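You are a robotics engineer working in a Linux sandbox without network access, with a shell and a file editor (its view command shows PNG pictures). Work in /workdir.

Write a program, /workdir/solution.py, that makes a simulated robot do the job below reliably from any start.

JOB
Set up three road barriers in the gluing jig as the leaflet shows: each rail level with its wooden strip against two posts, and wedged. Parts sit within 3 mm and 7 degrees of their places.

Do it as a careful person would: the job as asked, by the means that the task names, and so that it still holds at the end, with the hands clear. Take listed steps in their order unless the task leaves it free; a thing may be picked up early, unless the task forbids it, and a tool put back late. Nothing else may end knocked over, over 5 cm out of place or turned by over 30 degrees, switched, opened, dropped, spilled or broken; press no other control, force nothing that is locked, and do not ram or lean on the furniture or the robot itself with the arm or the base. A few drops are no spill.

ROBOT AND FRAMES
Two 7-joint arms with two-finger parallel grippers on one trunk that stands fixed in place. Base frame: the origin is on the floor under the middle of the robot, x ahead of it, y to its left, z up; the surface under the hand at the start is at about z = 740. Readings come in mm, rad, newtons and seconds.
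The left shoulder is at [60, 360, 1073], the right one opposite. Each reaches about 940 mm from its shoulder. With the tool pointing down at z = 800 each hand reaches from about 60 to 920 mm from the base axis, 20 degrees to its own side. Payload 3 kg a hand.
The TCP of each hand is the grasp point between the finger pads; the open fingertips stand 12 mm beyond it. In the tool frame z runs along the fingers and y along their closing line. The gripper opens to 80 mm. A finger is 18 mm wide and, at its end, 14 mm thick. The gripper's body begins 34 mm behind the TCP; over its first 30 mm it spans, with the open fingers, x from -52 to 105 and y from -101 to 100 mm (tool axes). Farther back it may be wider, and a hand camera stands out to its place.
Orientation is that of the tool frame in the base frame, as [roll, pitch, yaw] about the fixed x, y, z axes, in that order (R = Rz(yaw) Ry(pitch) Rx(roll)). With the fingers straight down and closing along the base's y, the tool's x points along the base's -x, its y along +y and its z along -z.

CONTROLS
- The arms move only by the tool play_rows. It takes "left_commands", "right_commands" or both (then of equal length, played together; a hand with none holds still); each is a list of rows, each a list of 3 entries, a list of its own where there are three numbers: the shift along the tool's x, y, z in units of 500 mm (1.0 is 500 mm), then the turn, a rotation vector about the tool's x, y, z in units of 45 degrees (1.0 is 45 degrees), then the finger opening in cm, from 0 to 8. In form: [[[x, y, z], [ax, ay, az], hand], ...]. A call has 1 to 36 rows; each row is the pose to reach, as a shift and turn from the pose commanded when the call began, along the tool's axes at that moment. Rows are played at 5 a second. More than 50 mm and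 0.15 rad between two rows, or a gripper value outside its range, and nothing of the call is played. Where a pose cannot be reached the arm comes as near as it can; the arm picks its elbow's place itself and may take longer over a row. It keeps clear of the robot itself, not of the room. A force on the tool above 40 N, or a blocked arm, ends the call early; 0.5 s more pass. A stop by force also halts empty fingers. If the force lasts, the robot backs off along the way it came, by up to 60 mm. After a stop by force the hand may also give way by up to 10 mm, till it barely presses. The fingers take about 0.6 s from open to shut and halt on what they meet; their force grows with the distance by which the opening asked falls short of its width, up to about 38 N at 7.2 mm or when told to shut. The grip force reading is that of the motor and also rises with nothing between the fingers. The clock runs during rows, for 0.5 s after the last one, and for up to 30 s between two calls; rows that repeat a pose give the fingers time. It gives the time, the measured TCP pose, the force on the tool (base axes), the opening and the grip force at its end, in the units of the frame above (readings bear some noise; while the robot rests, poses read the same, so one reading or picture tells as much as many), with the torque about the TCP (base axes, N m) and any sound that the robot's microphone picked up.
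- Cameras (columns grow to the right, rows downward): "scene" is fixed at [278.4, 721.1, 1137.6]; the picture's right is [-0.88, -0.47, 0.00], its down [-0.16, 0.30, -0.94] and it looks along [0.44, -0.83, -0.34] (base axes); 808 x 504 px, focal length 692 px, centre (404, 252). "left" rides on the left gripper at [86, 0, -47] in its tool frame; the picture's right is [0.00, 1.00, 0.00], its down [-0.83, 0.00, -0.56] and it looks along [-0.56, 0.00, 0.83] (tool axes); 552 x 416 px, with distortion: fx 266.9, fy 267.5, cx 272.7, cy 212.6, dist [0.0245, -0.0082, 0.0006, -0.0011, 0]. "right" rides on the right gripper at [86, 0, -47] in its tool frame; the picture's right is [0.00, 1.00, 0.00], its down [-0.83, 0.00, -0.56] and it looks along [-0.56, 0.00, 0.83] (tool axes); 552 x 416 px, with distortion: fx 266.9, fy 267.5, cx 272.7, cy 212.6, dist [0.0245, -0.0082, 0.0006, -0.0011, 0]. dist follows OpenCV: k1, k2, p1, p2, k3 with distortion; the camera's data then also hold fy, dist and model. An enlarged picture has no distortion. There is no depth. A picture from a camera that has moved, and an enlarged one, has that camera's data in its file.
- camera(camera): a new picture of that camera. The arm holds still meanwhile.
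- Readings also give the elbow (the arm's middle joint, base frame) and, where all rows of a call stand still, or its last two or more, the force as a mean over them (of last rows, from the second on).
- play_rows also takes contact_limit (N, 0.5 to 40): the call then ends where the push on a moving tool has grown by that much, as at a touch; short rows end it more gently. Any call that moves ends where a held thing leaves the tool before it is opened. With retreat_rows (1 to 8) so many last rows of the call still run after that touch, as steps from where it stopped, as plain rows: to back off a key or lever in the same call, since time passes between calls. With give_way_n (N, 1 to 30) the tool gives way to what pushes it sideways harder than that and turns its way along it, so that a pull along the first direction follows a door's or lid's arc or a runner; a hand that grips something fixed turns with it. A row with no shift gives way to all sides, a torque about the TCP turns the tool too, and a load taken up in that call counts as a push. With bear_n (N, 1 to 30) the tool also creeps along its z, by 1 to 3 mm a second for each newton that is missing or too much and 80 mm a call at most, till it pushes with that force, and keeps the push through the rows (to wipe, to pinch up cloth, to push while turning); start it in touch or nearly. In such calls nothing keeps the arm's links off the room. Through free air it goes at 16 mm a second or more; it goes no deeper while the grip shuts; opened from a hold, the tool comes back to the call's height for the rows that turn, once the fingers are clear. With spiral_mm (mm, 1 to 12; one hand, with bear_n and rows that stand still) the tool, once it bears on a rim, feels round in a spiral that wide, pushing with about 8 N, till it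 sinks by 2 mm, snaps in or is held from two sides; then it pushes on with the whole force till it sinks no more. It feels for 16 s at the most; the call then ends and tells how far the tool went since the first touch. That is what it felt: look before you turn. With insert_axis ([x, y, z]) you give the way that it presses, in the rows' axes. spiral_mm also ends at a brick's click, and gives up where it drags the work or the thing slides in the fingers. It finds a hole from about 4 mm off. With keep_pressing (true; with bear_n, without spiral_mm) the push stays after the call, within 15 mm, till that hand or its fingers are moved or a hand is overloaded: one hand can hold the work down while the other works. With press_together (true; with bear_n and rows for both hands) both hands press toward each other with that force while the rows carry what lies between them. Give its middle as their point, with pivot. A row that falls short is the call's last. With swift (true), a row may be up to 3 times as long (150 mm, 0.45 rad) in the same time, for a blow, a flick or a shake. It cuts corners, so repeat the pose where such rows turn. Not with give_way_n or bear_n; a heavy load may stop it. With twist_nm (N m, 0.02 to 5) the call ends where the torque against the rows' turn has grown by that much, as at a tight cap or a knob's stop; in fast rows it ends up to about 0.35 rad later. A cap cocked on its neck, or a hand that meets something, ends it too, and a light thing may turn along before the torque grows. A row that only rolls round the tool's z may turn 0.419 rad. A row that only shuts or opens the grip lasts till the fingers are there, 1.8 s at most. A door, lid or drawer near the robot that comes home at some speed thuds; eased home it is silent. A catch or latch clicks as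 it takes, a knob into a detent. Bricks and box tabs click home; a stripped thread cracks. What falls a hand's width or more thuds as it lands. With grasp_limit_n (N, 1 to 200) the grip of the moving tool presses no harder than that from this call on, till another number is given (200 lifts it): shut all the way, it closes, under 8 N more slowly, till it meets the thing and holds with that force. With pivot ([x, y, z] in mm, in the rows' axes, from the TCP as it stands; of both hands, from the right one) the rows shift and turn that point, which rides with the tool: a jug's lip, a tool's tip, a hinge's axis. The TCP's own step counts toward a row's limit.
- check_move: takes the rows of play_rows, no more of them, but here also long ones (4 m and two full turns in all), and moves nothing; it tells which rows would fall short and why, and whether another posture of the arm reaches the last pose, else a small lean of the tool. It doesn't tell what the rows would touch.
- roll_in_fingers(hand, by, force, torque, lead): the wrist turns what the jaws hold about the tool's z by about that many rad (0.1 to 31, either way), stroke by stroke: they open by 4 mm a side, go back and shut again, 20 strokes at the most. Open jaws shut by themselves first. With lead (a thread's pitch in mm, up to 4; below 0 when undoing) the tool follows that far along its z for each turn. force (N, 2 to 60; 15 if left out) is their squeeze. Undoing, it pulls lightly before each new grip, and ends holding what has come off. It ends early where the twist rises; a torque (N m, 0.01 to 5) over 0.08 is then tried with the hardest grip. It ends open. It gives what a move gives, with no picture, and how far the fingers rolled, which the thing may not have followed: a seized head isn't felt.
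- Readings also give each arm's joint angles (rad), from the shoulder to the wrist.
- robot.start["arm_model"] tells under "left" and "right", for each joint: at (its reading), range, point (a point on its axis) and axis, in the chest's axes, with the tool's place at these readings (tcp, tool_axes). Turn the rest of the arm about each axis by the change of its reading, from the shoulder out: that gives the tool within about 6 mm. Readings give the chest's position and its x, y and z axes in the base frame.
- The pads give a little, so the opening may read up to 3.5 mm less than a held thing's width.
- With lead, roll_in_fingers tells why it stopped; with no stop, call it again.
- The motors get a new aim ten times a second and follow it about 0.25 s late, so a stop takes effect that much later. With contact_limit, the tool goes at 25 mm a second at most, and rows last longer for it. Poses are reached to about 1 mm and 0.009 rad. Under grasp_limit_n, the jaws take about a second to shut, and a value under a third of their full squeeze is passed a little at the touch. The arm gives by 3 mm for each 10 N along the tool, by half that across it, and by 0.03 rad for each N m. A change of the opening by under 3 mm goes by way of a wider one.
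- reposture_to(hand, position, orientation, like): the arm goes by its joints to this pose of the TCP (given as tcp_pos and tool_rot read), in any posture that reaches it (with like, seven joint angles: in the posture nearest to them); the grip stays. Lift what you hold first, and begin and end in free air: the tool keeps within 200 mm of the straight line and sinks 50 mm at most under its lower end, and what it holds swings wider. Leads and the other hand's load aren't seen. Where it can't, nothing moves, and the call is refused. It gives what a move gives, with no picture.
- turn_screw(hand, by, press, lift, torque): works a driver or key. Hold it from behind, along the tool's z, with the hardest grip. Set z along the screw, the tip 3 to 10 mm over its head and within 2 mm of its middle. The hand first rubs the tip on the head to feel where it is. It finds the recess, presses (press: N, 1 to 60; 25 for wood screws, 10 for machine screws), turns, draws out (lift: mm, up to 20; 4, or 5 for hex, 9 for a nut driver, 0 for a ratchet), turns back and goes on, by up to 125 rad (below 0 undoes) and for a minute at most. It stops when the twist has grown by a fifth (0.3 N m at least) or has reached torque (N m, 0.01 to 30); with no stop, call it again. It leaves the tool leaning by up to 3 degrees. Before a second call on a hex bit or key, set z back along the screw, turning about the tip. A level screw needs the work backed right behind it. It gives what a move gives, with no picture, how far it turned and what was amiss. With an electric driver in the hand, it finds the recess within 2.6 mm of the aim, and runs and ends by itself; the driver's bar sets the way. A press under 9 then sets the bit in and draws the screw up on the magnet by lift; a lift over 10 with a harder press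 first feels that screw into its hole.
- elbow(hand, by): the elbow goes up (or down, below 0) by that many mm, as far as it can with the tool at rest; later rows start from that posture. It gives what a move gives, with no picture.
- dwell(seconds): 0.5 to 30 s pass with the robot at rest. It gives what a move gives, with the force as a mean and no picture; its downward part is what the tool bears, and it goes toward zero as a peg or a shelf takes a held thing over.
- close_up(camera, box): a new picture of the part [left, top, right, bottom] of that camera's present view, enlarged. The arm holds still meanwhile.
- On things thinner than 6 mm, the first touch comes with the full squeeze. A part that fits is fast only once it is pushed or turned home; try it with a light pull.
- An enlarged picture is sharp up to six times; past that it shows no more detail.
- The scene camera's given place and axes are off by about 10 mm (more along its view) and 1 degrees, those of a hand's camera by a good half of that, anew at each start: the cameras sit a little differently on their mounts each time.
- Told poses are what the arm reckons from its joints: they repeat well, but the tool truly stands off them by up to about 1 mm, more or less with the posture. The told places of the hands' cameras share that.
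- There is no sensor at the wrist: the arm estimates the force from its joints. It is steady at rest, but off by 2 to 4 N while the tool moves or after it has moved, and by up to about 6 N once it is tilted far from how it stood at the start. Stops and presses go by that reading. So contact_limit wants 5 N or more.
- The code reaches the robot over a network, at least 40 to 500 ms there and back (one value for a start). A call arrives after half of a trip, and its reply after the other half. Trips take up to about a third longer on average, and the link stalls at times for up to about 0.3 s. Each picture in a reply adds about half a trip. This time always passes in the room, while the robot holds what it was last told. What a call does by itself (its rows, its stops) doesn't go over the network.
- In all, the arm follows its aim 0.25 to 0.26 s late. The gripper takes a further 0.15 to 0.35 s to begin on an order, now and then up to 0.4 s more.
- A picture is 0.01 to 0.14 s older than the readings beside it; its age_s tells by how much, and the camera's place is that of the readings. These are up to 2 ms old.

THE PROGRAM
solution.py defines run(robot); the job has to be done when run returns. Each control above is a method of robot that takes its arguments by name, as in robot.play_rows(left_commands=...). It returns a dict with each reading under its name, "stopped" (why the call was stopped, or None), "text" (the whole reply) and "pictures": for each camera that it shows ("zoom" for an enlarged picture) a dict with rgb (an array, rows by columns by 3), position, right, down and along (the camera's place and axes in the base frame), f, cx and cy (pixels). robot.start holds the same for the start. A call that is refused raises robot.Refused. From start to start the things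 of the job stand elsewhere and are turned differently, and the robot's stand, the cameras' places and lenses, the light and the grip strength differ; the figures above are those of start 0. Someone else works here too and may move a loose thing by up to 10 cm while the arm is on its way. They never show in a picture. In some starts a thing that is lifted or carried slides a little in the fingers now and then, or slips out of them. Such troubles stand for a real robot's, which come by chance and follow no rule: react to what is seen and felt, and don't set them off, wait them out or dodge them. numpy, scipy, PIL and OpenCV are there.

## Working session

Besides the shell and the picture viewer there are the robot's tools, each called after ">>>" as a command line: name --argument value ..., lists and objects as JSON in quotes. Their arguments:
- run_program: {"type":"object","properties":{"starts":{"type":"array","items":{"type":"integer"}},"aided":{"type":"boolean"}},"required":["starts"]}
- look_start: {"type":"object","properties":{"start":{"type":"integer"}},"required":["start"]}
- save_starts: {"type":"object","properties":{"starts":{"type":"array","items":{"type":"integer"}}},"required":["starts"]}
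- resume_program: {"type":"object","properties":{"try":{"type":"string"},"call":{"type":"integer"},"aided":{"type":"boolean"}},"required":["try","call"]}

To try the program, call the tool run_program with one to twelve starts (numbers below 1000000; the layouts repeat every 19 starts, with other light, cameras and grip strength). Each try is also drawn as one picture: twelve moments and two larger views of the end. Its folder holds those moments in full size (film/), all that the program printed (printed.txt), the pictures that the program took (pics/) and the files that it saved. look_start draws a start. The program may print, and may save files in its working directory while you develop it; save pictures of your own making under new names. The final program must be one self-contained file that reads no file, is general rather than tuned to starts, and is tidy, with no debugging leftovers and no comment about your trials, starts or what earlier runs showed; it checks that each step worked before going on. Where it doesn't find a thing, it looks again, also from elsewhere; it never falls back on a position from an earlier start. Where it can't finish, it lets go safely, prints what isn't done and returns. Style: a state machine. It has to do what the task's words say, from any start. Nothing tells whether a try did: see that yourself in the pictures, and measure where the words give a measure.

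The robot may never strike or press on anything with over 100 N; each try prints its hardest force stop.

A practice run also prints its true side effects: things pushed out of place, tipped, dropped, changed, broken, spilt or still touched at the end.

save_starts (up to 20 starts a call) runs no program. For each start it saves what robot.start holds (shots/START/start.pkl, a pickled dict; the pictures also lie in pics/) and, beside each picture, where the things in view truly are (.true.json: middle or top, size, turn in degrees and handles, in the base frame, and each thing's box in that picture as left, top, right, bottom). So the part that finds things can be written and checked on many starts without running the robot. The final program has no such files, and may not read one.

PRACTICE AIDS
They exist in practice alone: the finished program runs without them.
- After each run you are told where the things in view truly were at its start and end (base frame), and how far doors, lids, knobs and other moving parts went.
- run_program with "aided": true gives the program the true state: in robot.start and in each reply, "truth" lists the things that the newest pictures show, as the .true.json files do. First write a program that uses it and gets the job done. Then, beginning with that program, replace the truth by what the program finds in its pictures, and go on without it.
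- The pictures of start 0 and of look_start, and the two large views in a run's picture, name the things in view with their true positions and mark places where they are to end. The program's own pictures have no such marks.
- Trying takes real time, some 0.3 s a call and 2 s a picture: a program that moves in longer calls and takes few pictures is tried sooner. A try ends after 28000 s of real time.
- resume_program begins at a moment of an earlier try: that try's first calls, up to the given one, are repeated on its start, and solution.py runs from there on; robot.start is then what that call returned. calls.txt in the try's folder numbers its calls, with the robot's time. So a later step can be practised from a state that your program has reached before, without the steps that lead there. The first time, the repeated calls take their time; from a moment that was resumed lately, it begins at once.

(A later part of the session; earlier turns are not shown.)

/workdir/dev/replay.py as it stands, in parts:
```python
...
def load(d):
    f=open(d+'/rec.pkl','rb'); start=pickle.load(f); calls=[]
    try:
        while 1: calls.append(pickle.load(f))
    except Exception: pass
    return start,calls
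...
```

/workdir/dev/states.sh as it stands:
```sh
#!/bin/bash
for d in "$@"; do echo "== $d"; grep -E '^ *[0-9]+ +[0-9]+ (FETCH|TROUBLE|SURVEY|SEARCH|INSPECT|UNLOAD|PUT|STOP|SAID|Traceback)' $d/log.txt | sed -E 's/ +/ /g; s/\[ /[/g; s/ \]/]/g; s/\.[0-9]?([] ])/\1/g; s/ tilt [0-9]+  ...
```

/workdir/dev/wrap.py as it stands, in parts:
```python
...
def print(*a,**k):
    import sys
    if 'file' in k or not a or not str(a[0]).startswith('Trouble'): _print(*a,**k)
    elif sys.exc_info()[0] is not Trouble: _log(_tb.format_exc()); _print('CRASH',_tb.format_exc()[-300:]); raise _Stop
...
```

View /workdir/runs/019_start12/film.png

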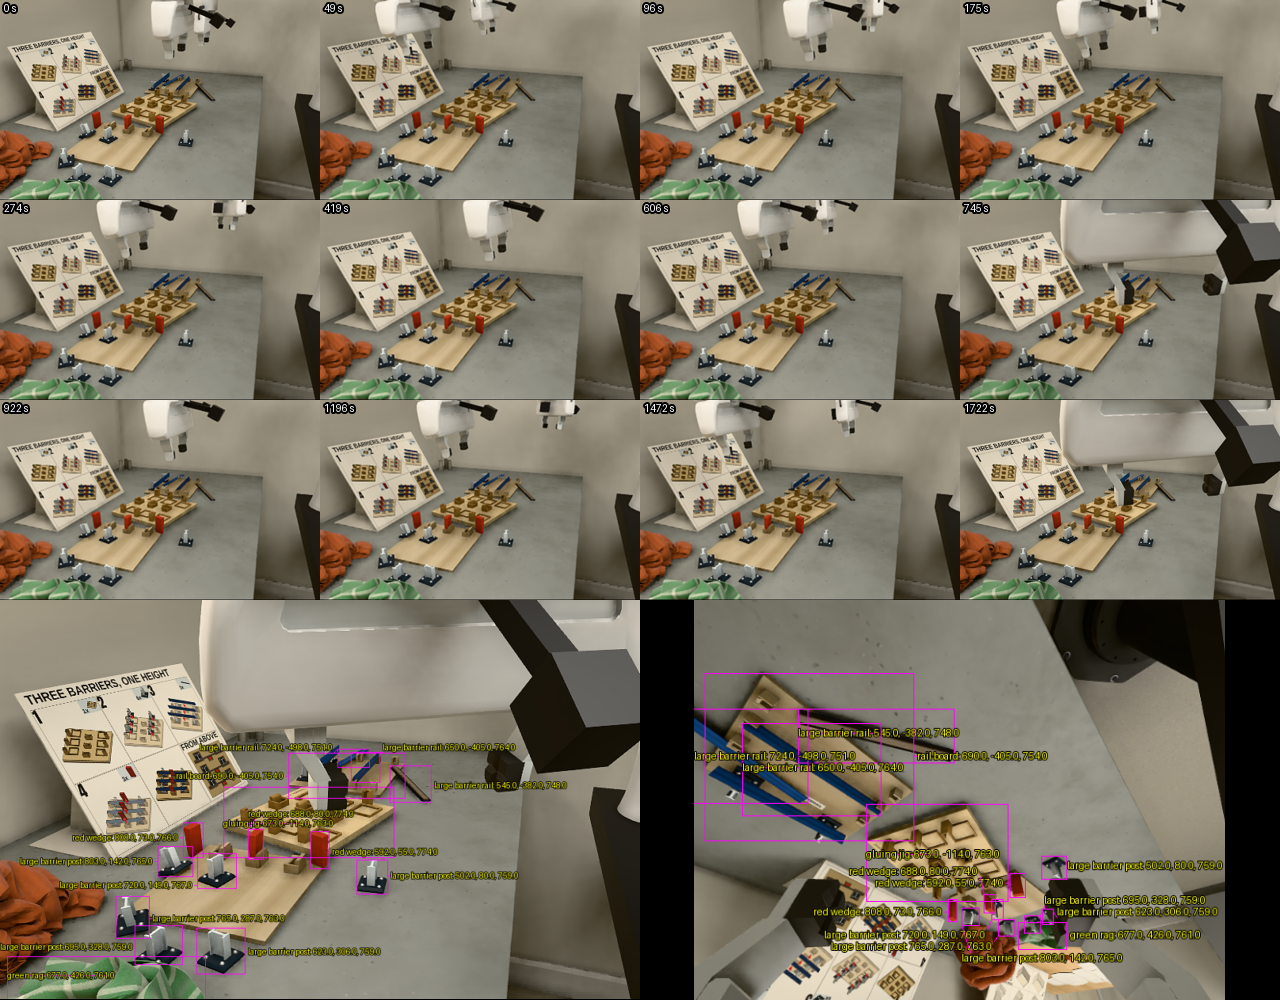

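```bash
cd /workdir; dev/states.sh runs/019_start9 runs/019_start11 | head -150; ls shots
```

```text
== runs/019_start9
102 SURVEY
160 right post [588 169 766] cost 4 open 36 place 0
186 left post [759 188 766] cost 9 open 36 lean 20 place 1
216 right post [590 280 763] cost 10 open 36 lean 24 place 2
247 left post [688 325 758] cost 3 open 36 place 3
277 left post [784 248 766] cost 6 open 36 lean 10 place 4
303 left post [689 153 766] cost 3 open 36 place 5
326 INSPECT
333 right rail [694 -423 764] cost 5 open 21 place 6
362 INSPECT
372 right rail [557 -343 749] cost 40 open 35 lean 3 place 7 HANDOVER
412 INSPECT
421 TROUBLE no rail can be brought to its place
431 SURVEY
454 right rail [527 -491 747] cost 47 open 35 lean 4 place 8 HANDOVER
496 INSPECT
505 right wedge [638 33 766] cost 7 open 38 lean 10 place 9
528 left wedge [708 49 774] cost 5 open 38 place 10
557 left wedge [822 70 766] cost 11 open 38 lean 10 place 11
582 INSPECT
589 UNLOAD
== runs/019_start11
94 SURVEY
146 right post [632 182 759] cost 47 open 36 lean 30 place 0
160 STOP stopped in row 3 (right hand): the held thing left the tool; the commanded pose is now the measured one
160 TROUBLE the right arm was stopped: stopped in row 3 (right hand): the held thing left the tool; the commanded pose is now the measured one
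178 SEARCH
193 right post [623 185 759] cost 47 open 36 lean 30 place 0
200 SEARCH
216 right post [576 205 759] cost 47 open 36 lean 30 place 0
246 left post [672 312 764] cost 39 open 36 lean 7 place None
271 left post [859 252 767] cost 54 open 25 lean 10 place None
291 left post [791 265 767] cost 37 open 36 place None
311 left post [859 326 767] cost 54 open 25 lean 10 place None
332 left post [749 419 759] cost 37 open 36 place None
352 left rail [664 -165 746] cost 52 open 35 lean 3 place None
372 TROUBLE no post can be brought to its place
381 SURVEY
451 TROUBLE no post can be brought to its place
467 SURVEY
533 TROUBLE no post can be brought to its place
549 SURVEY
615 TROUBLE no post can be brought to its place
615 UNLOAD
0
1
2
3
4
5
6
7
8
```

>>> save_starts --starts '[9,10,11,12,13,14,15,16,17,18]'

```text
shots/9: start.pkl, pics/000_scene.true.json, pics/000_right.true.json, pics/000_left.true.json
shots/10: start.pkl, pics/000_scene.true.json, pics/000_right.true.json, pics/000_left.true.json
shots/11: start.pkl, pics/000_scene.true.json, pics/000_right.true.json, pics/000_left.true.json
shots/12: start.pkl, pics/000_scene.true.json, pics/000_right.true.json, pics/000_left.true.json
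shots/13: start.pkl, pics/000_scene.true.json, pics/000_right.true.json, pics/000_left.true.json
shots/14: start.pkl, pics/000_scene.true.json, pics/000_right.true.json, pics/000_left.true.json
shots/15: start.pkl, pics/000_scene.true.json, pics/000_right.true.json, pics/000_left.true.json
shots/16: start.pkl, pics/000_scene.true.json, pics/000_right.true.json, pics/000_left.true.json
shots/17: start.pkl, pics/000_scene.true.json, pics/000_right.true.json, pics/000_left.true.json
shots/18: start.pkl, pics/000_scene.true.json, pics/000_right.true.json, pics/000_left.true.json
```

```bash
cd /workdir; python3 - <<'E'
import json,glob
for s in range(0,19):
    seen={}
    for f in sorted(glob.glob(f'shots/{s}/pics/*.true.json')):
        d=json.load(open(f))
        d=d if isinstance(d,list) else d.get('things',d)
        for t in d:
            seen[(t['name'],tuple(t['centre']))]=t
    out=[]
    for (n,c),t in seen.items():
        if n in('gluing jig','post board','rail board','barrier leaflet','finished sample barrier'):
            out.append(f"{n.split()[-1] if 'board' not in n else n[0]+'b'} {c[0]:.0f},{c[1]:.0f} {t['yaw']:.0f}")
    tl=[f"{n.split()[-1]}:{t['tilt']:.0f}" for (n,c),t in seen.items() if t.get('tilt',0)>3]
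    print(s,'; '.join(sorted(out)),'|',' '.join(tl), '|', len(seen), set(n for n,c in seen)-{'gluing jig','post board','rail board','barrier leaflet','finished sample barrier','large barrier post','large barrier rail','red wedge'})
E
cat dev/mont.py
```

```text
0 jig 740,-120 -90; pb 740,155 -90; rb 742,-396 -91 | rail:90 rail:90 | 16 {'green rag'}
1 barrier 813,-332 -80; jig 740,-70 -90; pb 740,205 -90; rb 737,-345 -80 | rail:90 | 16 set()
2 barrier 767,-364 -86; jig 690,-70 -90; pb 690,205 -90; rb 689,-369 -86 | post:14 rail:80 wedge:90 post:17 | 16 set()
3 jig 649,-67 -94; pb 640,205 -90; rb 643,-379 -94 | post:11 rail:90 post:17 wedge:84 | 16 {'green rag'}
4 barrier 713,-349 -92; jig 640,-70 -90; leaflet 872,-92 -93; pb 640,205 -90 | rail:90 post:16 post:11 | 16 set()
5 jig 690,30 -90; pb 690,288 -87; rb 693,-251 -91 | rail:94 | 16 {'green rag'}
6 barrier 762,-376 -100; jig 690,-70 -90; pb 690,205 -90; rb 685,-362 -100 | rail:90 post:9 post:13 | 16 set()
7 barrier 718,-335 -88; jig 640,-70 -90; pb 640,205 -90; rb 640,-337 -88 | post:13 rail:90 | 16 set()
8 barrier 721,-347 -91; jig 640,-70 -90; pb 640,205 -90; rb 643,-345 -91 | rail:90 | 16 set()
9 jig 690,-120 -90; pb 690,155 -90 | post:12 rail:92 rail:92 | 15 {'green rag'}
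10 barrier 718,-355 -90; jig 640,-70 -90; pb 640,205 -90; rb 640,-355 -90 | rail:90 rail:100 | 16 set()
11 jig 790,-20 -90; pb 790,255 -90; rb 790,-305 -90 | post:17 rail:90 | 16 {'green rag'}
12 barrier 768,-405 -90; jig 673,-114 75; pb 690,155 -90; rb 690,-405 -90 | rail:94 post:10 post:18 rail:90 | 16 set()
13 barrier 721,-260 -90; jig 640,30 -90; pb 640,305 -90; rb 643,-259 -90 | post:21 post:12 rail:90 wedge:84 | 16 set()
14 barrier 715,-439 -93; jig 640,-120 -90; pb 640,155 -90 | post:14 rail:88 | 16 {'green rag'}
15 barrier 768,-305 -90; jig 690,-20 -90; pb 690,255 -90; rb 690,-305 -90 | post:15 rail:69 wedge:66 | 16 set()
16 barrier 772,-295 -92; jig 690,-20 -90; pb 690,255 -90; rb 694,-292 -92 | rail:91 post:11 post:9 | 16 set()
17 jig 790,-170 -90; pb 790,105 -90; rb 790,-455 -90 | post:14 rail:89 rail:90 | 16 {'green rag'}
18 barrier 764,-401 -84; jig 690,-120 -90; pb 690,155 -90; rb 687,-409 -84 | rail:93 wedge:67 rail:9 | 16 set()
import sys
from PIL import Image, ImageDraw
def mont(files,cols,out,scale=1.0):
    import pickle
    ims=[Image.fromarray(pickle.load(open(f,'rb'))['pic']['rgb']) if f.endswith('pkl') else Image.open(f).convert('RGB') for f in files]
    ims=[i.resize((int(i.width*scale),int(i.height*scale)),Image.LANCZOS) for i in ims]
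    w=max(i.width for i in ims);h=max(i.height for i in ims)
    W=Image.new('RGB',(w*cols,h*((len(ims)+cols-1)//cols)))
    for k,i in enumerate(ims):
        ImageDraw.Draw(i).text((3,3),files[k].split('/')[-1],fill=(255,255,0))
        W.paste(i,(w*(k%cols),h*(k//cols)))
    W.save(out)
if __name__=='__main__':
    mont(sys.argv[3:],int(sys.argv[1]),'/tmp/m.png',float(sys.argv[2]))
```

```bash
cd /workdir; rm -f /tmp/m.png; python3 dev/mont.py 3 0.7 shots/{11,12,13,14,15,16,17,18,9}/pics/000_scene.png
```

```text
(no output)
```

View /tmp/m.png

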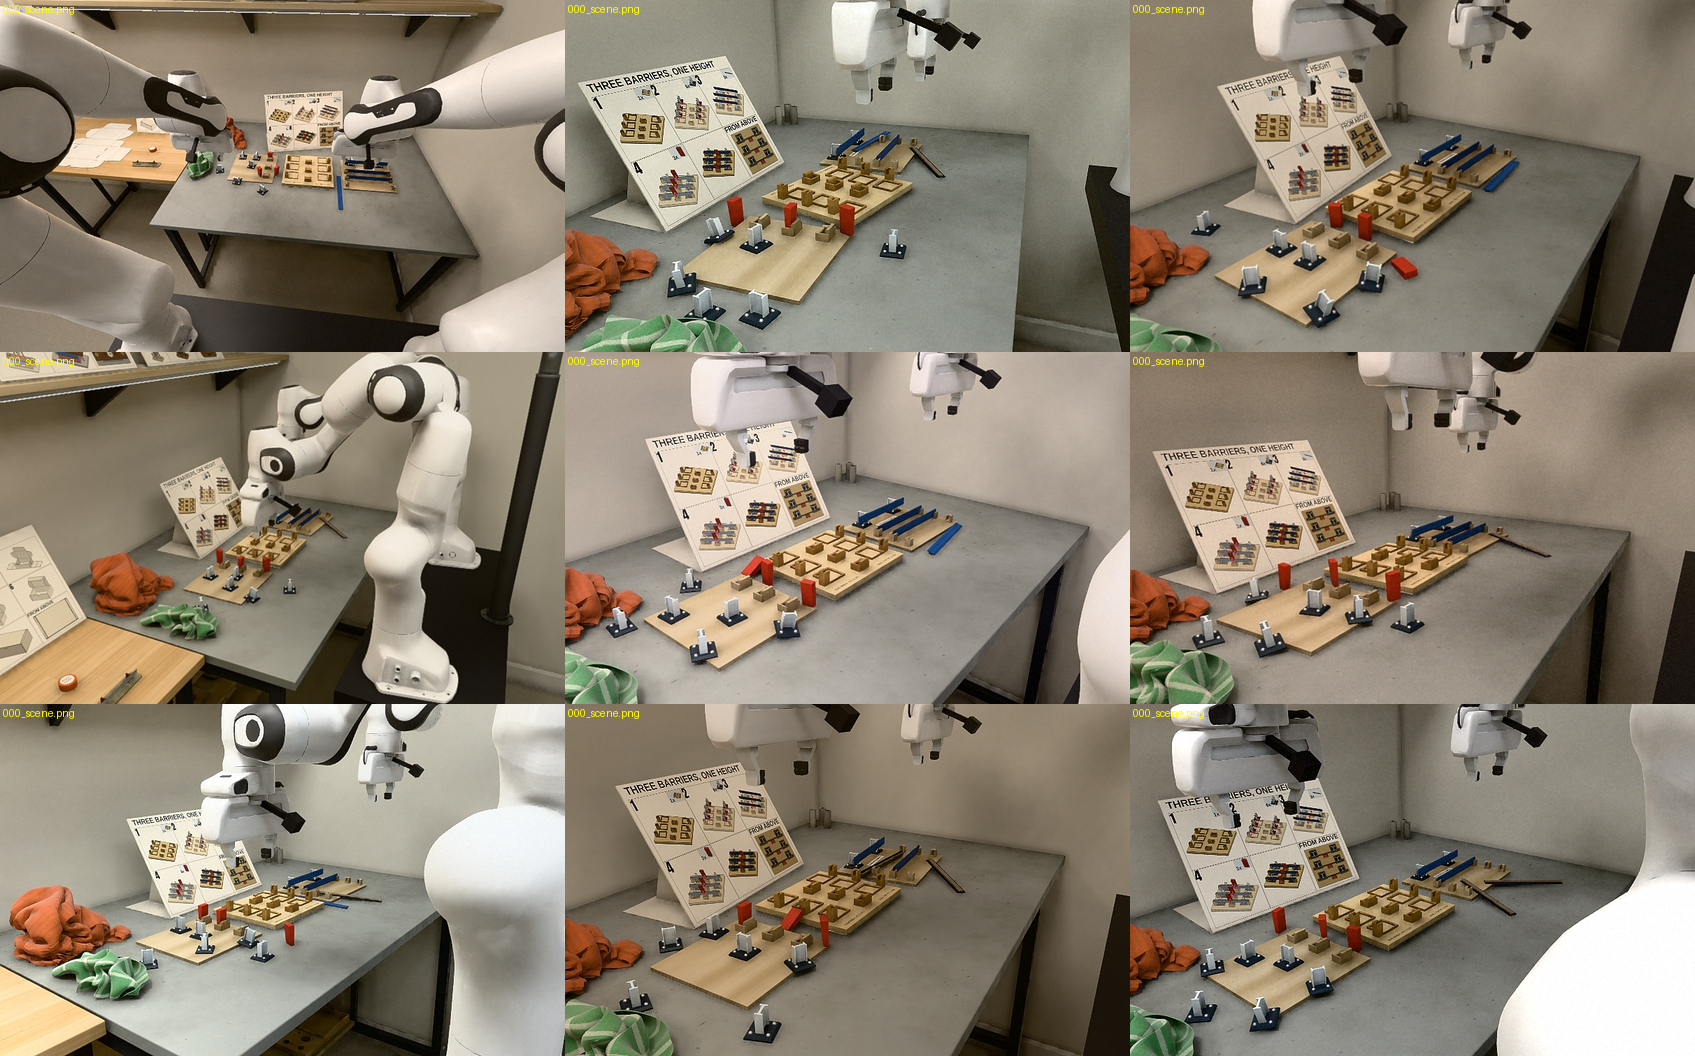

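```bash
cd /workdir; cat src/g_plan.py
```

```text
# ---------------------------------------------------------------- grips and plans

PAD_MIDDLE, FINGERTIP = 3.5, 12.2
HOVER = 65.0
# High enough to clear the bench even when the part has sagged in the fingers.
CARRY_HEIGHTS = {"post": 92.0, "rail": 150.0, "wedge": 98.0}
# Out of the other hand's way, with the camera toward the jig.
PARKS = {"left": camera_station((310, 590, 1090), -55, 44), "right": camera_station((345, -460, 1070), 50, 44)}
BERTHS = {hand: Thing("berth", PARKS[hand], BERTH) for hand in HANDS}
# Here the upper arm stands upright, so that it can turn back without the elbow swinging out.
UNTWIST_AT = {hand: tool_pose((590, 300 * SIDE[hand], 1060), -30 * SIDE[hand]) for hand in HANDS}

# A leaning post rights itself; a wedge stands surest when let go toward its slanted face.
WAYS_TO_REST = {"post": [[UPRIGHT], leaning([15], range(0, 360, 90)), leaning([30], range(0, 360, 90)), LYING["post"]],
                "rail": [LYING["rail"], [UPRIGHT]],
                "wedge": [[about(EY, -0.7)], LYING["wedge"]]}

# frame: the tool in the part's frame; take: the same before the pads have squared the part up;
# firm: good enough to set the part into the jig.
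Grip = namedtuple("Grip", "frame take width cost firm")
# goal: the part's next pose; place: its place in the jig, or None on the table; taker: the other hand's grip.
Plan = namedtuple("Plan", "cost part hand grip opening goal place taker")


def grips(closing, approach, pad, tilts, width, cost, firm):
    """Grips with the pads' middle at a point of the part, tilted about the closing line."""
    found = []
    for angle, y in itertools.product(tilts, (closing, -closing)):
        z = about(closing, angle) @ approach
        frame = pose(np.array([cross(y, z), y, z]).T, np.array(pad) - PAD_MIDDLE * z)
        found.append(Grip(frame, frame, width, cost, firm))
    return found


def post_grips():
    tilts = [0] + [side * angle for angle in (10, 20, 30, 38, 47, 60, 75, 90, 105) for side in (-1, 1)]
    found = [grips(EX, -EZ, (0, 0, z), tilts, 22.5, cost, True) for z, cost in ((26, 1), (30, 0), (35, 4), (39, 12))]
    found += [grips(EY, -EZ, (x, 0, z), tilts, 11.3, 15, False) for x in (-10, 10) for z in (24, 32)]
    found += [grips(axis, -EZ, side * 6 * cross(axis, EZ) + 3 * EZ, range(-180, 180, 15), 39.0, 20, False)
              for axis in (EX, EY) for side in (-1, 1)]
    found += [grips(EZ, approach, 18.6 * EZ - 4 * approach, (-20, 0, 20), 37.2, 25, False)
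              for approach in (EX, EY, -EX, -EY)]
    return sum(found, [])


def wedge_grips():
    across = about(EY, -3) @ EX
    found = [grips(EY, -EZ, (-7, 0, z), range(-30, 31, 10), 24.0, cost, True)
             for z, cost in ((45, 0), (49, 1), (53, 8))]
    for z, cost in ((46, 2), (36, 2), (24, 6), (10, 10)):
        middle = np.array([-4.2 - z / 19, 0, z])
        found += [grips(EY, -EZ, middle + x * EX, range(-180, 180, 10), 24.0, cost + 0.7 * abs(x), False)
                  for x in (0, -5.5, 5.5)]
        found += [grips(across, cross(EY, across), middle + y * EY, range(-180, 180, 15), 9.0 + z / 9.5,
                        cost + 12 + abs(y) / 2, False) for y in (0, -11, 11)]
    for side in (-1, 1):
        found.append(grips(EY, -side * across, (10.8 * side - 6.5, 0, 44), (-10, 0, 10), 24.0, 25, False))
        found += [grips(EZ, -side * axis, side * off * axis + (-4.5, 0, 26), (-15, 0, 15), 52.0, 25, False)
                  for axis, off in ((EX, 6), (EX, 9), (EY, 8))]
    return sum(found, [])


def rail_grips():
    """Across the thickness to set it in; by the fingertips across the width to lift it where it lies flat."""
    found = [grips(EX, -up * EZ, (0, side * y, up * z), range(-30, 31, 10), 6.6, cost, True)
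             for y in (0, 22, 34, 45) for side in {y > 0 and -1 or 1, 1} for up in (-1, 1)
             for z, cost in ((1.5, 0), (6.5, 8))]
    for y, side, roll, (depth, cost) in itertools.product((-98, -75, -55, -38, -20, 20, 38, 55, 75, 98), (-1, 1),
                                                          range(-12, 13, 6), ((1.5, 10), (4.0, 4), (7.0, 0))):
        closing, approach = about(EY, roll) @ EZ, side * about(EY, roll) @ EX
        pad = (-1.3, y, 0) + (depth + PAD_MIDDLE - FINGERTIP) * approach
        found.append(grips(closing, approach, pad, [0], 21.0, cost + abs(roll) / 3 + abs(y) / 8, False))
    # The camera should see the rail's nearer end.
    return [grip._replace(cost=grip.cost + 12 * (grip.frame[1, 3] * grip.frame[1, 0] < 25)) for grip in sum(found, [])]


GRIPS = {"post": post_grips(), "rail": rail_grips(), "wedge": wedge_grips()}


def backed(tool, distance=HOVER):
    return tool @ shift(z=-distance)


def meeting_pose(hand, lean, height):
    """Where a hand holds a rail out for the other one."""
    return tool_pose((470, 35 * SIDE[hand], height), -90 * SIDE[hand], (0, lean, 0))


class Space:
    """Everything that one hand must keep clear of, as points."""

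    def __init__(self, bench, chain, extra, without=()):
        points = np.vstack([thing.skin for thing in bench.things(*without) + extra])
        slack = np.r_[np.zeros(len(points)), np.full(len(bench.cloth), bench.cloth_give)]
        points = np.vstack([points, bench.cloth])
        order = np.argsort(points[:, 2])
        self.points, self.slack = points[order], slack[order]
        self.heights, self.table, self.wall, self.chain = self.points[:, 2].copy(), bench.table, bench.wall, chain
        self.tree = cKDTree(np.vstack([self.points[::7], [(0, 0, 0)]]))

    def gap(self, thing):
        """The room around a thing, up to 20 mm."""
        corners = carry(thing.frame, thing.shape.corners)
        low, high = corners.min(0) - 20, corners.max(0) + 20
        first = np.searchsorted(self.heights, low[2])
        x, y = self.points[first:, :2].T
        near = first + np.flatnonzero((x > low[0]) & (x < high[0]) & (y > low[1]) & (y < high[1]))
        gap = min(20.0, corners[:, 2].min() - self.table, low[1] - self.wall)
        return min(gap, (thing.gaps(self.points[near]) + self.slack[near]).min()) if len(near) else gap

    def finger_gap(self, tool, opening):
        return min(self.gap(Thing("finger", tool @ pose(about(EZ, turn)) @ shift(y=opening / 2), FINGER))
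                   for turn in (0, 180))

    def body_gap(self, tool):
        return self.gap(Thing("gripper", tool, GRIPPER))

    def strain(self, tools):
        """For each tool pose, how awkward it is for the arm; infinite where it is out of reach."""
        tools = np.asarray(tools).reshape(-1, 4, 4)
        strain, down = np.full(len(tools), np.inf), tools[:, 2, 2] < -0.35
        if down.any():
            joints, reached = self.chain.solve(tools[down])
            forearm = self.chain.forearm(joints)
            reached &= forearm[..., 1].min(1) > self.wall + ELBOW_RADIUS + 10
            reached &= np.minimum(self.tree.query(forearm, distance_upper_bound=80)[0],
                                  forearm[..., 2] - self.table).min(1) > 70
            strain[down] = np.where(reached, 30 * np.maximum(0.95 - joints[:, 3], 0) + 0.6 * joints[:, 6] ** 2
                                    + 6 * np.arccos(np.clip(-tools[down, 2, 2], -1, 1)), np.inf)
        return strain

    def crowding(self, tool, width, spares):
        """How tight it is around the gripper at a pose (infinite if it won't go), and the best opening."""
        body = self.body_gap(tool)
        options = [(np.inf, width)]
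        for spare in spares if body > 1.5 else ():
            gap = self.finger_gap(tool, width + 2 * spare)
            if gap > 0.25:
                options.append((1.5 * max(10 - body, 0) + 4 * max(3 - gap, 0) + max(5 - spare, 0), width + 2 * spare))
                if gap > 3:
                    break
        return min(options)

    def route(self, start, goal, opening, load=None):
        """A list of poses from start to goal that is in reach and clear; load is a thing in the tool's frame."""
        def room(tool):
            gap = min(self.body_gap(tool), self.finger_gap(tool, opening))
            return min(gap, self.gap(load.at(tool @ load.frame))) if load else gap

        wanted, best = min(11.0, room(start) - 1, room(goal) - 1), (min(1.0, room(start) - 1), None)
        for rise, inward in ((None, 0), (0, 0), (60, 0), (60, 1), (150, 0), (150, 1), (-100, 1)):
            stops = [start, goal]
            if rise is not None:
                height = np.clip(max(start[2, 3], goal[2, 3]) + rise, self.table + 100, self.table + 340)
                stops[1:1] = [shift(inward * (520 - end[0, 3]), 0, height - end[2, 3]) @ end for end in stops]
            path = [tool for leg in zip(stops, stops[1:]) for tool in self.chain.between(*leg, 28.0)]
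            if np.isfinite(self.strain(path[min(2, len(path) - 1):])).all():
                gap = min(map(room, path))
                if gap >= wanted:
                    return path
                best = max(best, (gap, path), key=lambda pair: pair[0])
        if best[1] is None:
            raise Trouble("no clear way for the arm")
        return best[1]


class Planner:
    """Finds the ways in which one part can be taken and brought nearer to a place in the jig."""

    def __init__(self, rig, bench, part, without=()):
        self.bench, self.part, self.grips = bench, part, GRIPS[part.kind]
        self.spaces = {hand: Space(bench, rig.chains[hand], [BERTHS[OTHER[hand]]], [part, *without]) for hand in HANDS}
        self.known = {}

    def holds(self, hand, frame, choices, taking):
        """The grips with which a hand can take (or leave) the part at a pose: (cost, grip, opening), best first."""
        if not choices:
            return []
        space, tools = self.spaces[hand], frame @ np.array([grip.take if taking else grip.frame for grip in choices])
        lifted = shift(z=CARRY_HEIGHTS[self.part.kind]) @ tools
        strains = space.strain(np.concatenate([tools, backed(tools), lifted]))
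        found = []
        for grip, tool, strain in zip(choices, tools, strains.reshape(3, -1).max(0)):
            if np.isfinite(strain):
                key = hand, taking, tool.tobytes()
                    self.known[key] = space.crowding(tool, grip.width, (7, 4, 2.2) if taking else (3.2, 1.8))
                crowding, opening = self.known[key]
                failed = sum(max(1 - sum(apart(tool, tried)) / 40, 0) for tried in self.bench.failures)
                if np.isfinite(crowding):
                    found.append((grip.cost / 2 + strain + crowding + 25 * failed, grip, opening))
        return sorted(found, key=lambda option: option[0])

    def transfers(self, hand, takes, goal, place, extra):
        """A plan for each way of taking the part with which the hand can also leave it at a goal."""
        leaves = {id(grip): cost for cost, grip, _ in self.holds(hand, goal, [take[1] for take in takes], False)}
        return [Plan(extra + cost + leaves[id(grip)], self.part, hand, grip, opening, goal, place, None)
                for cost, grip, opening in takes if id(grip) in leaves]

    def direct(self, place, frame=None):
        """One hand takes the part and sets it in; at the end of the arm's reach a post goes in near edge first."""
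        frame, plans = self.part.frame if frame is None else frame, []
        seat, firm = self.bench.goal(place), [grip for grip in self.grips if grip.firm]
        for hand in HANDS:
            takes, found = self.holds(hand, frame, firm, True), []
            for lean in (0, 4, 7, 10) if self.part.kind == "post" else (0,):
                leant = turned(seat, about(seat[:3, 1], -lean), carry(seat, self.part.shape.low * EX))
                for goal in alike(self.part.kind, leant):
                    found += self.transfers(hand, takes, goal, place, 3 * lean)
                if found:
                    break
            plans += found
        return cheapest(plans)

    def handed_over(self, place, frame=None):
        """One hand lifts a flat rail by its edges; the other takes it by its faces and sets it in."""
        if self.part.kind != "rail":
            return None
        frame, plans = self.part.frame if frame is None else frame, []
        for hand in HANDS:
            takes = self.holds(hand, frame, [grip for grip in self.grips if not grip.firm], True)
            for goal in alike("rail", self.bench.goal(place)) if takes else ():
                for more, taker, _ in self.holds(OTHER[hand], goal, [g for g in self.grips if g.firm], False)[:12]:
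                    plans += itertools.islice(
                        (Plan(30 + cost + more, self.part, hand, grip, opening, goal, place, taker)
                         for cost, grip, opening in takes if self.meeting(hand, grip.frame, taker) is not None), 1)
        return cheapest(plans)

    def meeting(self, hand, hold, taker):
        """The pose in which a hand can offer the rail for the other hand's grip, or None."""
        between = inverse(hold) @ taker.frame
        if between[0, 3] > -68 or between[0, 0] > 0 or GRIPPER.gaps(carry(between, GRIPPER.skin)).min(1).min() < 4:
            return None
        for height, lean in itertools.product((160, 115), (45, -45)):
            tool = meeting_pose(hand, lean, self.bench.table + height)
            needs = ((hand, tool), (OTHER[hand], tool @ between), (OTHER[hand], tool @ between @ shift(60, 0, -45)))
            if all(np.isfinite(self.spaces[who].strain(frame)[0]) and self.spaces[who].body_gap(frame) > 12
                   for who, frame in needs):
                return tool
        return None

    def table_spots(self):
        """Bare spots of the table that both hands reach, the handiest first."""
        spots = self.bench.floor(grid(np.array([500.0, 20, 0]), (120, 240, 0), 30.0))
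        room = self.spaces["left"].tree.query(spots)[0]
        order = np.argsort(np.linalg.norm(spots[:, :2] - (520, 20), axis=1) + 4 * np.maximum(85 - room, 0))
        return [spots[k] for k in order if spots[k, 2] == self.bench.table and room[k] > 40]

    def table_poses(self, turns, spot):
        poses = []
        for turn in turns:
            thing = self.part.at(pose(turn, spot - turn @ self.part.shape.middle))
            thing = thing.at(shift(z=self.bench.table - thing.bottom) @ thing.frame)
            if self.spaces["left"].tree.query(thing.skin[::5])[0].min() > 22:
                poses.append(thing.frame)
        return poses

    def resting_turns(self):
        """Ways to leave the part on the table, the most useful first."""
        angles = (0, 180, 30, -30, 150, -150, 60, -60, 120, -120, 90, -90)
        return [yaws(turns, angles) for turns in WAYS_TO_REST[self.part.kind]]

    def onto_table(self, takes, rounds, useful=lambda frame: True):
        """The best way to put the part on the table with one of these grips; takes are by hand."""
        for turns, spot in itertools.product(rounds, self.table_spots()[:22:7]):
            plans = [cheapest(plan for hand in takes for plan in self.transfers(hand, takes[hand], goal, None, 35))
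                     for goal in self.table_poses(turns, spot)]
            for plan in sorted(filter(None, plans), key=lambda plan: plan.cost)[:12]:
                if useful(plan.goal):
                    return plan
        return None

    def all_takes(self, frame, cants=(0,)):
        """For each hand, the ways to take the part at a pose with the closing line so many degrees askew."""
        choices = [grip._replace(take=grip.frame @ pose(about(EX, angle)))
                   for grip in self.grips for cant in cants for angle in {-cant, cant}]
        most = 10 if tilt(frame) < 25 else 200
        return {hand: self.holds(hand, frame, choices, True)[:most] for hand in HANDS}

    def relayed(self, place):
        """The part goes onto the table first, to be turned, stood up or taken again by the other hand."""
        def useful(frame):
            if self.part.kind == "rail" or tilt(frame) < 5:
                return self.direct(place, frame) or self.handed_over(place, frame)
            if tilt(frame) < 45:
                return tilt(frame) < tilt(self.part.frame) - 25
            return self.onto_table(self.all_takes(frame), self.resting_turns()[:-1])

        return self.onto_table(self.all_takes(self.part.frame), self.resting_turns(), useful)

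    def set_aside(self):
        """The part goes to a bare spot of the table, in whatever way it can."""
        rounds = self.resting_turns() + [yaws([self.part.frame[:3, :3]], range(0, 360, 30))]
        plans = (self.onto_table(self.all_takes(self.part.frame, [cant]), rounds) for cant in (0, 7, 14))
        return next(filter(None, plans), None)


def cheapest(plans):
    return min((plan for plan in plans if plan), key=lambda plan: plan.cost, default=None)
```

```bash
cd /workdir; cat src/b_models.py src/d_arms.py
```

```text
# ---------------------------------------------------------------- the things of the job

JIG_TOP, BOARD_TOP = 17.4, 8.0
ROWS = (-52.0, 12.0, 76.0)
WEDGE_HOLDERS, RAIL_HOLDERS = (-59.7, 5.3, 70.3), (-85.0, -40.0, 5.0)
POST_Y, RAIL_X, RAIL_Z, WEDGE_X = 70.0, -15.0, 26.75, -18.3


def moved(pieces, x=0.0, y=0.0, z=0.0):
    return [(corners + (x, y, z), material) for corners, material in pieces]


def mirrored(profile):
    return [(a, side * b) for a, b in profile for side in (-1, 1)]


def post_pieces():
    """Origin under the middle of the foot, x along the web, z up."""
    foot = np.vstack([block((-19.6, 19.6), (-19.6, 19.6), (0, 2.9)), block((-17.1, 17.1), (-17.1, 17.1), (6.7,))])
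    flange = prism(mirrored([(11.25, 5.7), (9.4, 5.7), (8.5, 1.6)]), 2, (6.7, 37.2))
    web = block((-8.5, 8.5), (-1.6, 1.6), (6.7, 37.2))
    return [(foot, "dark"), (flange, "grey"), (flange * (-1, 1, 1), "grey"), (web, "grey")]


def rail_pieces():
    """Origin in the middle, x toward the wooden strip, y along the rail."""
    half = prism([(-1.15, 0), (-1.15, 10.5), (-2.1, 10.5), (-3.3, 5.0), (-2.2, 0)], 1, (-105, 105))
    back = block((-1.15, -0.95), (-105, 105), (-10.5, 10.5))
    strip = prism(mirrored([(-0.95, 5.5), (2.0, 5.5), (3.3, 4.2)]), 1, (-105, 105))
    return [(half, "blue"), (half * (1, 1, -1), "blue"), (back, "dark"), (strip, "brown")]


def wedge_pieces():
    """Origin under the straight face, which looks along x; the thin end is down."""
    levels = [block((bevel - 8.85 - z / 10, -bevel), (bevel - 12, 12 - bevel), (z,))
              for z, bevel in ((0, 1.2), (1.2, 0), (51.1, 0), (52, 0.9))]
    return [(np.vstack(levels), "red")]


def socket_pieces():
    side = prism([(12.4, 0), (16.9, 0), (16.9, 14.4), (14.4, 14.4), (12.4, 12.4)], 0, (-19.4, 4.6))
    back = prism([(-19.4, 0), (-9.8, 0), (-11.4, 18.9), (-13.7, 21.8), (-19.4, 21.8)], 1, (-12.4, 12.4))
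    lip = prism([(4.6, 0), (0, 0), (0, 10.35), (1.5, 11.85), (4.6, 11.85)], 1, (-12.4, 12.4))
    return [(corners, "wood") for corners in (side, side * (1, -1, 1), back, lip)]


def fork_pieces(seat):
    top = seat + 13.5
    prong = prism([(3.5, seat), (7.6, seat), (7.6, top), (5.5, top), (3.5, top - 2)], 1, (94.2, 109.4))
    end = prism([(105.4, seat), (109.4, seat), (109.4, top), (107.4, top), (105.4, top - 2)], 0, (-3.5, 3.5))
    fork = (block((-7.6, 7.6), (94.2, 109.4), (0, seat)), prong, prong * (-1, 1, 1), end)
    return [(corners * (1, side, 1), "wood") for corners in fork for side in (-1, 1)]


def pocket_pieces():
    profile = [(19.95, 0), (23.6, 0), (23.6, 4.9), (21.45, 4.9), (19.95, 3.4)]
    wall = np.array([(r, side * r, z) for r, z in profile for side in (-1, 1)])
    return [(wall @ about(EZ, turn).T, "wood") for turn in (0, 90, 180, 270)]


def jaw_pieces():
    """The fingertips of the fully open gripper as its own camera sees them, in the tool frame."""
    profile = [(8.6, -5.1), (8.6, 9.2), (7.7, 11.3), (5.6, 12.2), (-7.8, 12.2), (-10.8, 9.2), (-10.8, -5.1)]
    return [(prism(profile, 1, (side * inner, side * outer)), material) for side in (-1, 1)
            for inner, outer, material in ((40.8, 49.5, "dark"), (49.5, 54.35, "grey"))]


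def plate(half_x, half_y, bottom, top):
    return [(block((-half_x, half_x), (-half_y, half_y), (bottom, top)), "wood")]


def pair(pieces):
    return moved(pieces, y=-POST_Y) + moved(pieces, y=POST_Y)


def in_rows(pieces, xs, y, z):
    return [piece for x in xs for piece in moved(pieces, x, y, z)]


JIG_PLATE = plate(109.7, 119.75, 4.0, JIG_TOP)
JIG_ROW = pair(pocket_pieces()) + moved(fork_pieces(16.3), RAIL_X) + moved(socket_pieces(), WEDGE_X)
SHAPES = {
    "post": Shape(post_pieces(), 1.6, 2.5),
    "rail": Shape(rail_pieces(), 0.9, 2.5, 30),
    "wedge": Shape(wedge_pieces(), 1.0, 2.5),
    "sample": Shape(pair(post_pieces()) + moved(rail_pieces(), -14.55, 0, RAIL_Z), 3.0),
    "jig": Shape(JIG_PLATE + in_rows(JIG_ROW, ROWS, 0, JIG_TOP), 9.0, 3.5),
    "post board": Shape(plate(104.7, 109.7, 0, BOARD_TOP)
                        + in_rows(socket_pieces(), WEDGE_HOLDERS, -75, BOARD_TOP), 5.0, 3.5),
    "rail board": Shape(plate(104.8, 119.8, 0, BOARD_TOP)
                        + in_rows(fork_pieces(6.0), RAIL_HOLDERS, 0, BOARD_TOP), 5.0, 3.5),
    "leaflet": Shape([(prism([(0, 7), (149, 265), (151.6, 263.5), (2.6, 5.5)], 1, (-210, 210)), "paper")], 3.0, 8.0),
    "jaws": Shape(jaw_pieces(), 1.0, 20.0),
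}
HALF_TURNS = {"post": pose(about(EZ, 180)), "rail": pose(about(EX, 180))}
WEDGE_FLIP = turned(np.eye(4), about(EY, -5.7) @ about(EZ, 180), np.array([-5.72, 0, 26]))
PLACES = ([("post", shift(x, y, JIG_TOP)) for x in ROWS[::-1] for y in (-POST_Y, POST_Y)]
          + [("rail", shift(x + RAIL_X, 0, JIG_TOP + RAIL_Z)) for x in ROWS[::-1]]
          + [("wedge", shift(x + WEDGE_X, 0, JIG_TOP)) for x in ROWS[::-1]])
# How a part may come to rest short of its seat, in the frame of its place.
PERCHES = {
    "post": [shift(z=4)] + [turned(np.eye(4), about(axis, 7), 19.6 * cross(axis, EZ)) for axis in (EX, EY, -EX, -EY)],
    "rail": [shift(z=5), shift(z=12)] + [turned(np.eye(4), about(EX, 3.4 * way), -105 * way * EY) for way in (-1, 1)],
    "wedge": [shift(z=z) for z in (4, 9, 14)],
}
HOLDERS = ([("post board", "wedge", shift(x, -75, BOARD_TOP)) for x in WEDGE_HOLDERS]
           + [("rail board", "rail", shift(x, 0, BOARD_TOP + 16.5)) for x in RAIL_HOLDERS])

# The gripper in the tool frame; a finger's y counts outward from the face of its pad.
FINGER = Shape([(prism([(side * x, z) for x, z in ((9.3, -5.5), (9.3, 10.0), (7.0, 12.3)) for side in (-1, 1)],
                       1, (0, 14.4)), "dark"),
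                (np.vstack([block((-9.3, 9.3), (0, 14.4), (3,)), block((-10.5, 10.5), (0, 26.5), (-22, -36))]),
                 "grey")], 50.0, 4.0)
GRIPPER = Shape([(corners, "grey") for corners in (
    np.vstack([block((-20, 20), (-101, 101), (-34,)), block((-32, 32), (-103, 103), (-85, -112))]),
    block((-53, 0), (-17, 17), (-80, -44)),
    prism([(92, -46), (107, -68), (28, -102), (28, -82), (68, -60)], 1, (-14, 14)),
    prism([48 * about(EZ, turn)[0, :2] for turn in range(0, 360, 45)], 2, (-112, -330)),
    prism([96 * about(EZ, turn)[0, :2] for turn in range(0, 360, 45)], 2, (-112, -152)))], 50.0, 9.0)
# The room that is left around a resting hand.
BERTH = Shape([(prism([140 * about(EZ, turn)[0, :2] for turn in range(0, 360, 30)], 2, (30, -380)), "grey")],
              50.0, 14.0)


class Thing:
    """A shape at a pose."""

    def __init__(self, kind, frame, shape=None):
        self.kind, self.frame, self.shape = kind, frame, shape or SHAPES[kind]
        self.views, self.doubtful = [], False

    @property
    def middle(self):
        return carry(self.frame, self.shape.middle)

    @property
    def box(self):
        return carry(self.frame, self.shape.box)

    @property
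    def skin(self):
        return carry(self.frame, self.shape.skin)

    @property
    def bottom(self):
        return carry(self.frame, self.shape.corners)[:, 2].min()

    @property
    def settled(self):
        """Whether it has been made out beyond doubt, from two directions."""
        rays = unit(np.array([view.eye for view in self.views]).reshape(-1, 3) - self.middle)
        return not self.doubtful and (rays @ rays.T < 0.95).any()

    def at(self, frame):
        return Thing(self.kind, frame, self.shape)

    def gaps(self, points):
        return self.shape.gaps(carry(inverse(self.frame), points)).min(1)

    def hides(self, points, eye, grow):
        rays = unit(points - eye)
        near = np.linalg.norm(cross(rays, self.middle - eye), axis=1) < self.shape.radius + grow
        if near.any():
            back = inverse(self.frame)
            near[near] = self.shape.hides(carry(back, points[near]), carry(back, eye), grow)
        return near


def alike(kind, frame):
    """All poses in which a part looks the same."""
    return [frame, frame @ HALF_TURNS[kind]] if kind in HALF_TURNS else [frame]


def miss(kind, frame, goal):
    """How far a part's middle is from a goal and how far it is turned, in mm and degrees."""
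    middle = shift(*SHAPES[kind].middle)
    return min((apart(twin @ middle, goal @ middle) for twin in alike(kind, frame)), key=lambda m: m[1])


def sits_at(part, goal):
    """Whether a part is down in its seat; there the forks leave a rail no play along its length."""
    off = (carry(inverse(goal), part.middle) - part.shape.middle) * (1, 0.4 if part.kind == "rail" else 1, 1)
    ends_off = np.linalg.norm(cross(part.frame[:3, 1], goal[:3, 1])) * part.shape.high[1]
    return np.linalg.norm(off) < 2.4 and miss(part.kind, part.frame, goal)[1] < 5.5 and ends_off < 2.6


# ---------------------------------------------------------------- arms

HANDS = ("left", "right")
OTHER = {"left": "right", "right": "left"}
SIDE = {"left": 1, "right": -1}
DOWN = np.diag([-1.0, 1.0, -1.0])
OPEN, ELBOW_RADIUS = 80.0, 130.0


class Trouble(Exception):
    """A step did not work out; the state machine looks again and goes on from what it sees."""


def tool_pose(at, yaw=0.0, lean=(0, 0, 0)):
    """Fingers down, turned by yaw, then leant by a level rotation vector (degrees)."""
    return pose(spin(np.radians(lean)) @ about(EZ, yaw) @ DOWN, at)


def lean_and_yaw(tools):
    """The inverse of tool_pose for a stack of poses."""
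    x, z = tools[:, :3, 0], tools[:, :3, 2]
    lean = unit(cross(-EZ, z)) * np.arccos(np.clip(-z[:, 2:], -1, 1))
    level = Rotation.from_rotvec(-lean).apply(np.array(x))
    return np.degrees(lean), np.degrees(np.arctan2(-level[:, 1], -level[:, 0]))


class Chain:
    """The kinematics of one arm with its elbow up."""

    RESERVE = np.array([0.15, 0.15, 0.0, 0.2, 0.2, 0.2, 0.3])
    LEAST_ELBOW_BEND, LEAST_WRIST_BEND = 0.72, -0.4

    def __init__(self, model, chest, side):
        self.side = side
        self.rest = np.array(model["at"])
        self.points = np.array(model["point"]) + chest
        self.axes = unit(np.array(model["axis"]))
        self.tool = pose(np.array(model["tool_axes"]).T, np.array(model["tcp"]) + chest)
        self.low, self.high = np.array(model["range"]).T + [self.RESERVE, -self.RESERVE]
        self.low[3], self.low[5] = self.LEAST_ELBOW_BEND, self.LEAST_WRIST_BEND

    def bearing(self, tools):
        return heading((tools[:, :3, 3] - self.points[0]).T)

    def unwound(self, tools):
        """Lean and yaw, with the yaw taken on the turn that the last joint can make."""
        lean, yaw = lean_and_yaw(tools)
        middle = self.bearing(tools) + self.side * np.degrees(self.low[6] + self.high[6]) / 2
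        return lean, middle + (yaw - middle + 180) % 360 - 180

    def forward(self, joints):
        count = len(joints)
        rot, at = np.tile(np.eye(3), (count, 1, 1)), np.zeros((count, 3))
        points, axes = np.zeros((2, count, 7, 3))
        for k, (point, axis) in enumerate(zip(self.points, self.axes)):
            points[:, k], axes[:, k] = rot @ point + at, rot @ axis
            angle = (joints[:, k] - self.rest[k])[:, None, None]
            skew = cross(np.eye(3), axis)
            rot = rot @ (np.eye(3) + np.sin(angle) * skew + (1 - np.cos(angle)) * (skew @ skew))
            at = points[:, k] - rot @ point
        return rot @ self.tool[:3, :3], rot @ self.tool[:3, 3] + at, points, axes

    def solve(self, tools):
        """For a stack of tool poses: the joint angles, and which poses are well in reach."""
        tools = np.asarray(tools).reshape(-1, 4, 4)
        bearing = self.bearing(tools)
        joints = np.tile([0.0, 0.6, 0.0, 1.8, 0.0, 1.0, 0.0], (len(tools), 1))
        joints[:, 0] = -self.side * np.radians(bearing)
        joints[:, 6] = self.side * np.radians(self.unwound(tools)[1] - bearing)
        for _ in range(22):
            rot, at, points, axes = self.forward(joints)
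            error = np.hstack([(tools[:, :3, 3] - at) / 400,
                               cross(rot.transpose(0, 2, 1), tools[:, :3, :3].transpose(0, 2, 1)).sum(1) / 2])
            jacobian = np.concatenate([cross(axes, at[:, None] - points) / 400, axes], axis=2)
            jacobian[:, 2] = 0
            normal = jacobian @ jacobian.transpose(0, 2, 1) + 1e-3 * np.eye(7)
            step = np.linalg.solve(normal, jacobian @ error[..., None])[..., 0]
            step /= np.maximum(1, np.abs(step).max(1, keepdims=True) / 0.4)
            joints = np.clip(joints + step, self.low, self.high)
        return joints, np.linalg.norm(error, axis=1) < 2e-3

    def forearm(self, joints):
        """Points along the wrist and forearm, for a stack of postures."""
        points = self.forward(np.atleast_2d(joints))[2]
        shares = np.linspace(0, 1, 7)[None, :, None]
        return np.concatenate([points[:, [4]] * (1 - shares) + points[:, [3]] * shares,
                               points[:, [6]]], axis=1)

    def between(self, start, end, step=40.0, turn=7.0):
        """Evenly spaced poses after start, up to end."""
        lean, yaw = self.unwound(np.array([start, end]))
        swing = np.hypot(yaw[1] - yaw[0], np.linalg.norm(lean[1] - lean[0]))
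        count = int(max(apart(start, end)[0] / step, swing / turn)) + 1
        return [tool_pose(*(a + (b - a) * k / count for a, b in ((start[:3, 3], end[:3, 3]), yaw, lean)))
                for k in range(1, count + 1)]
```

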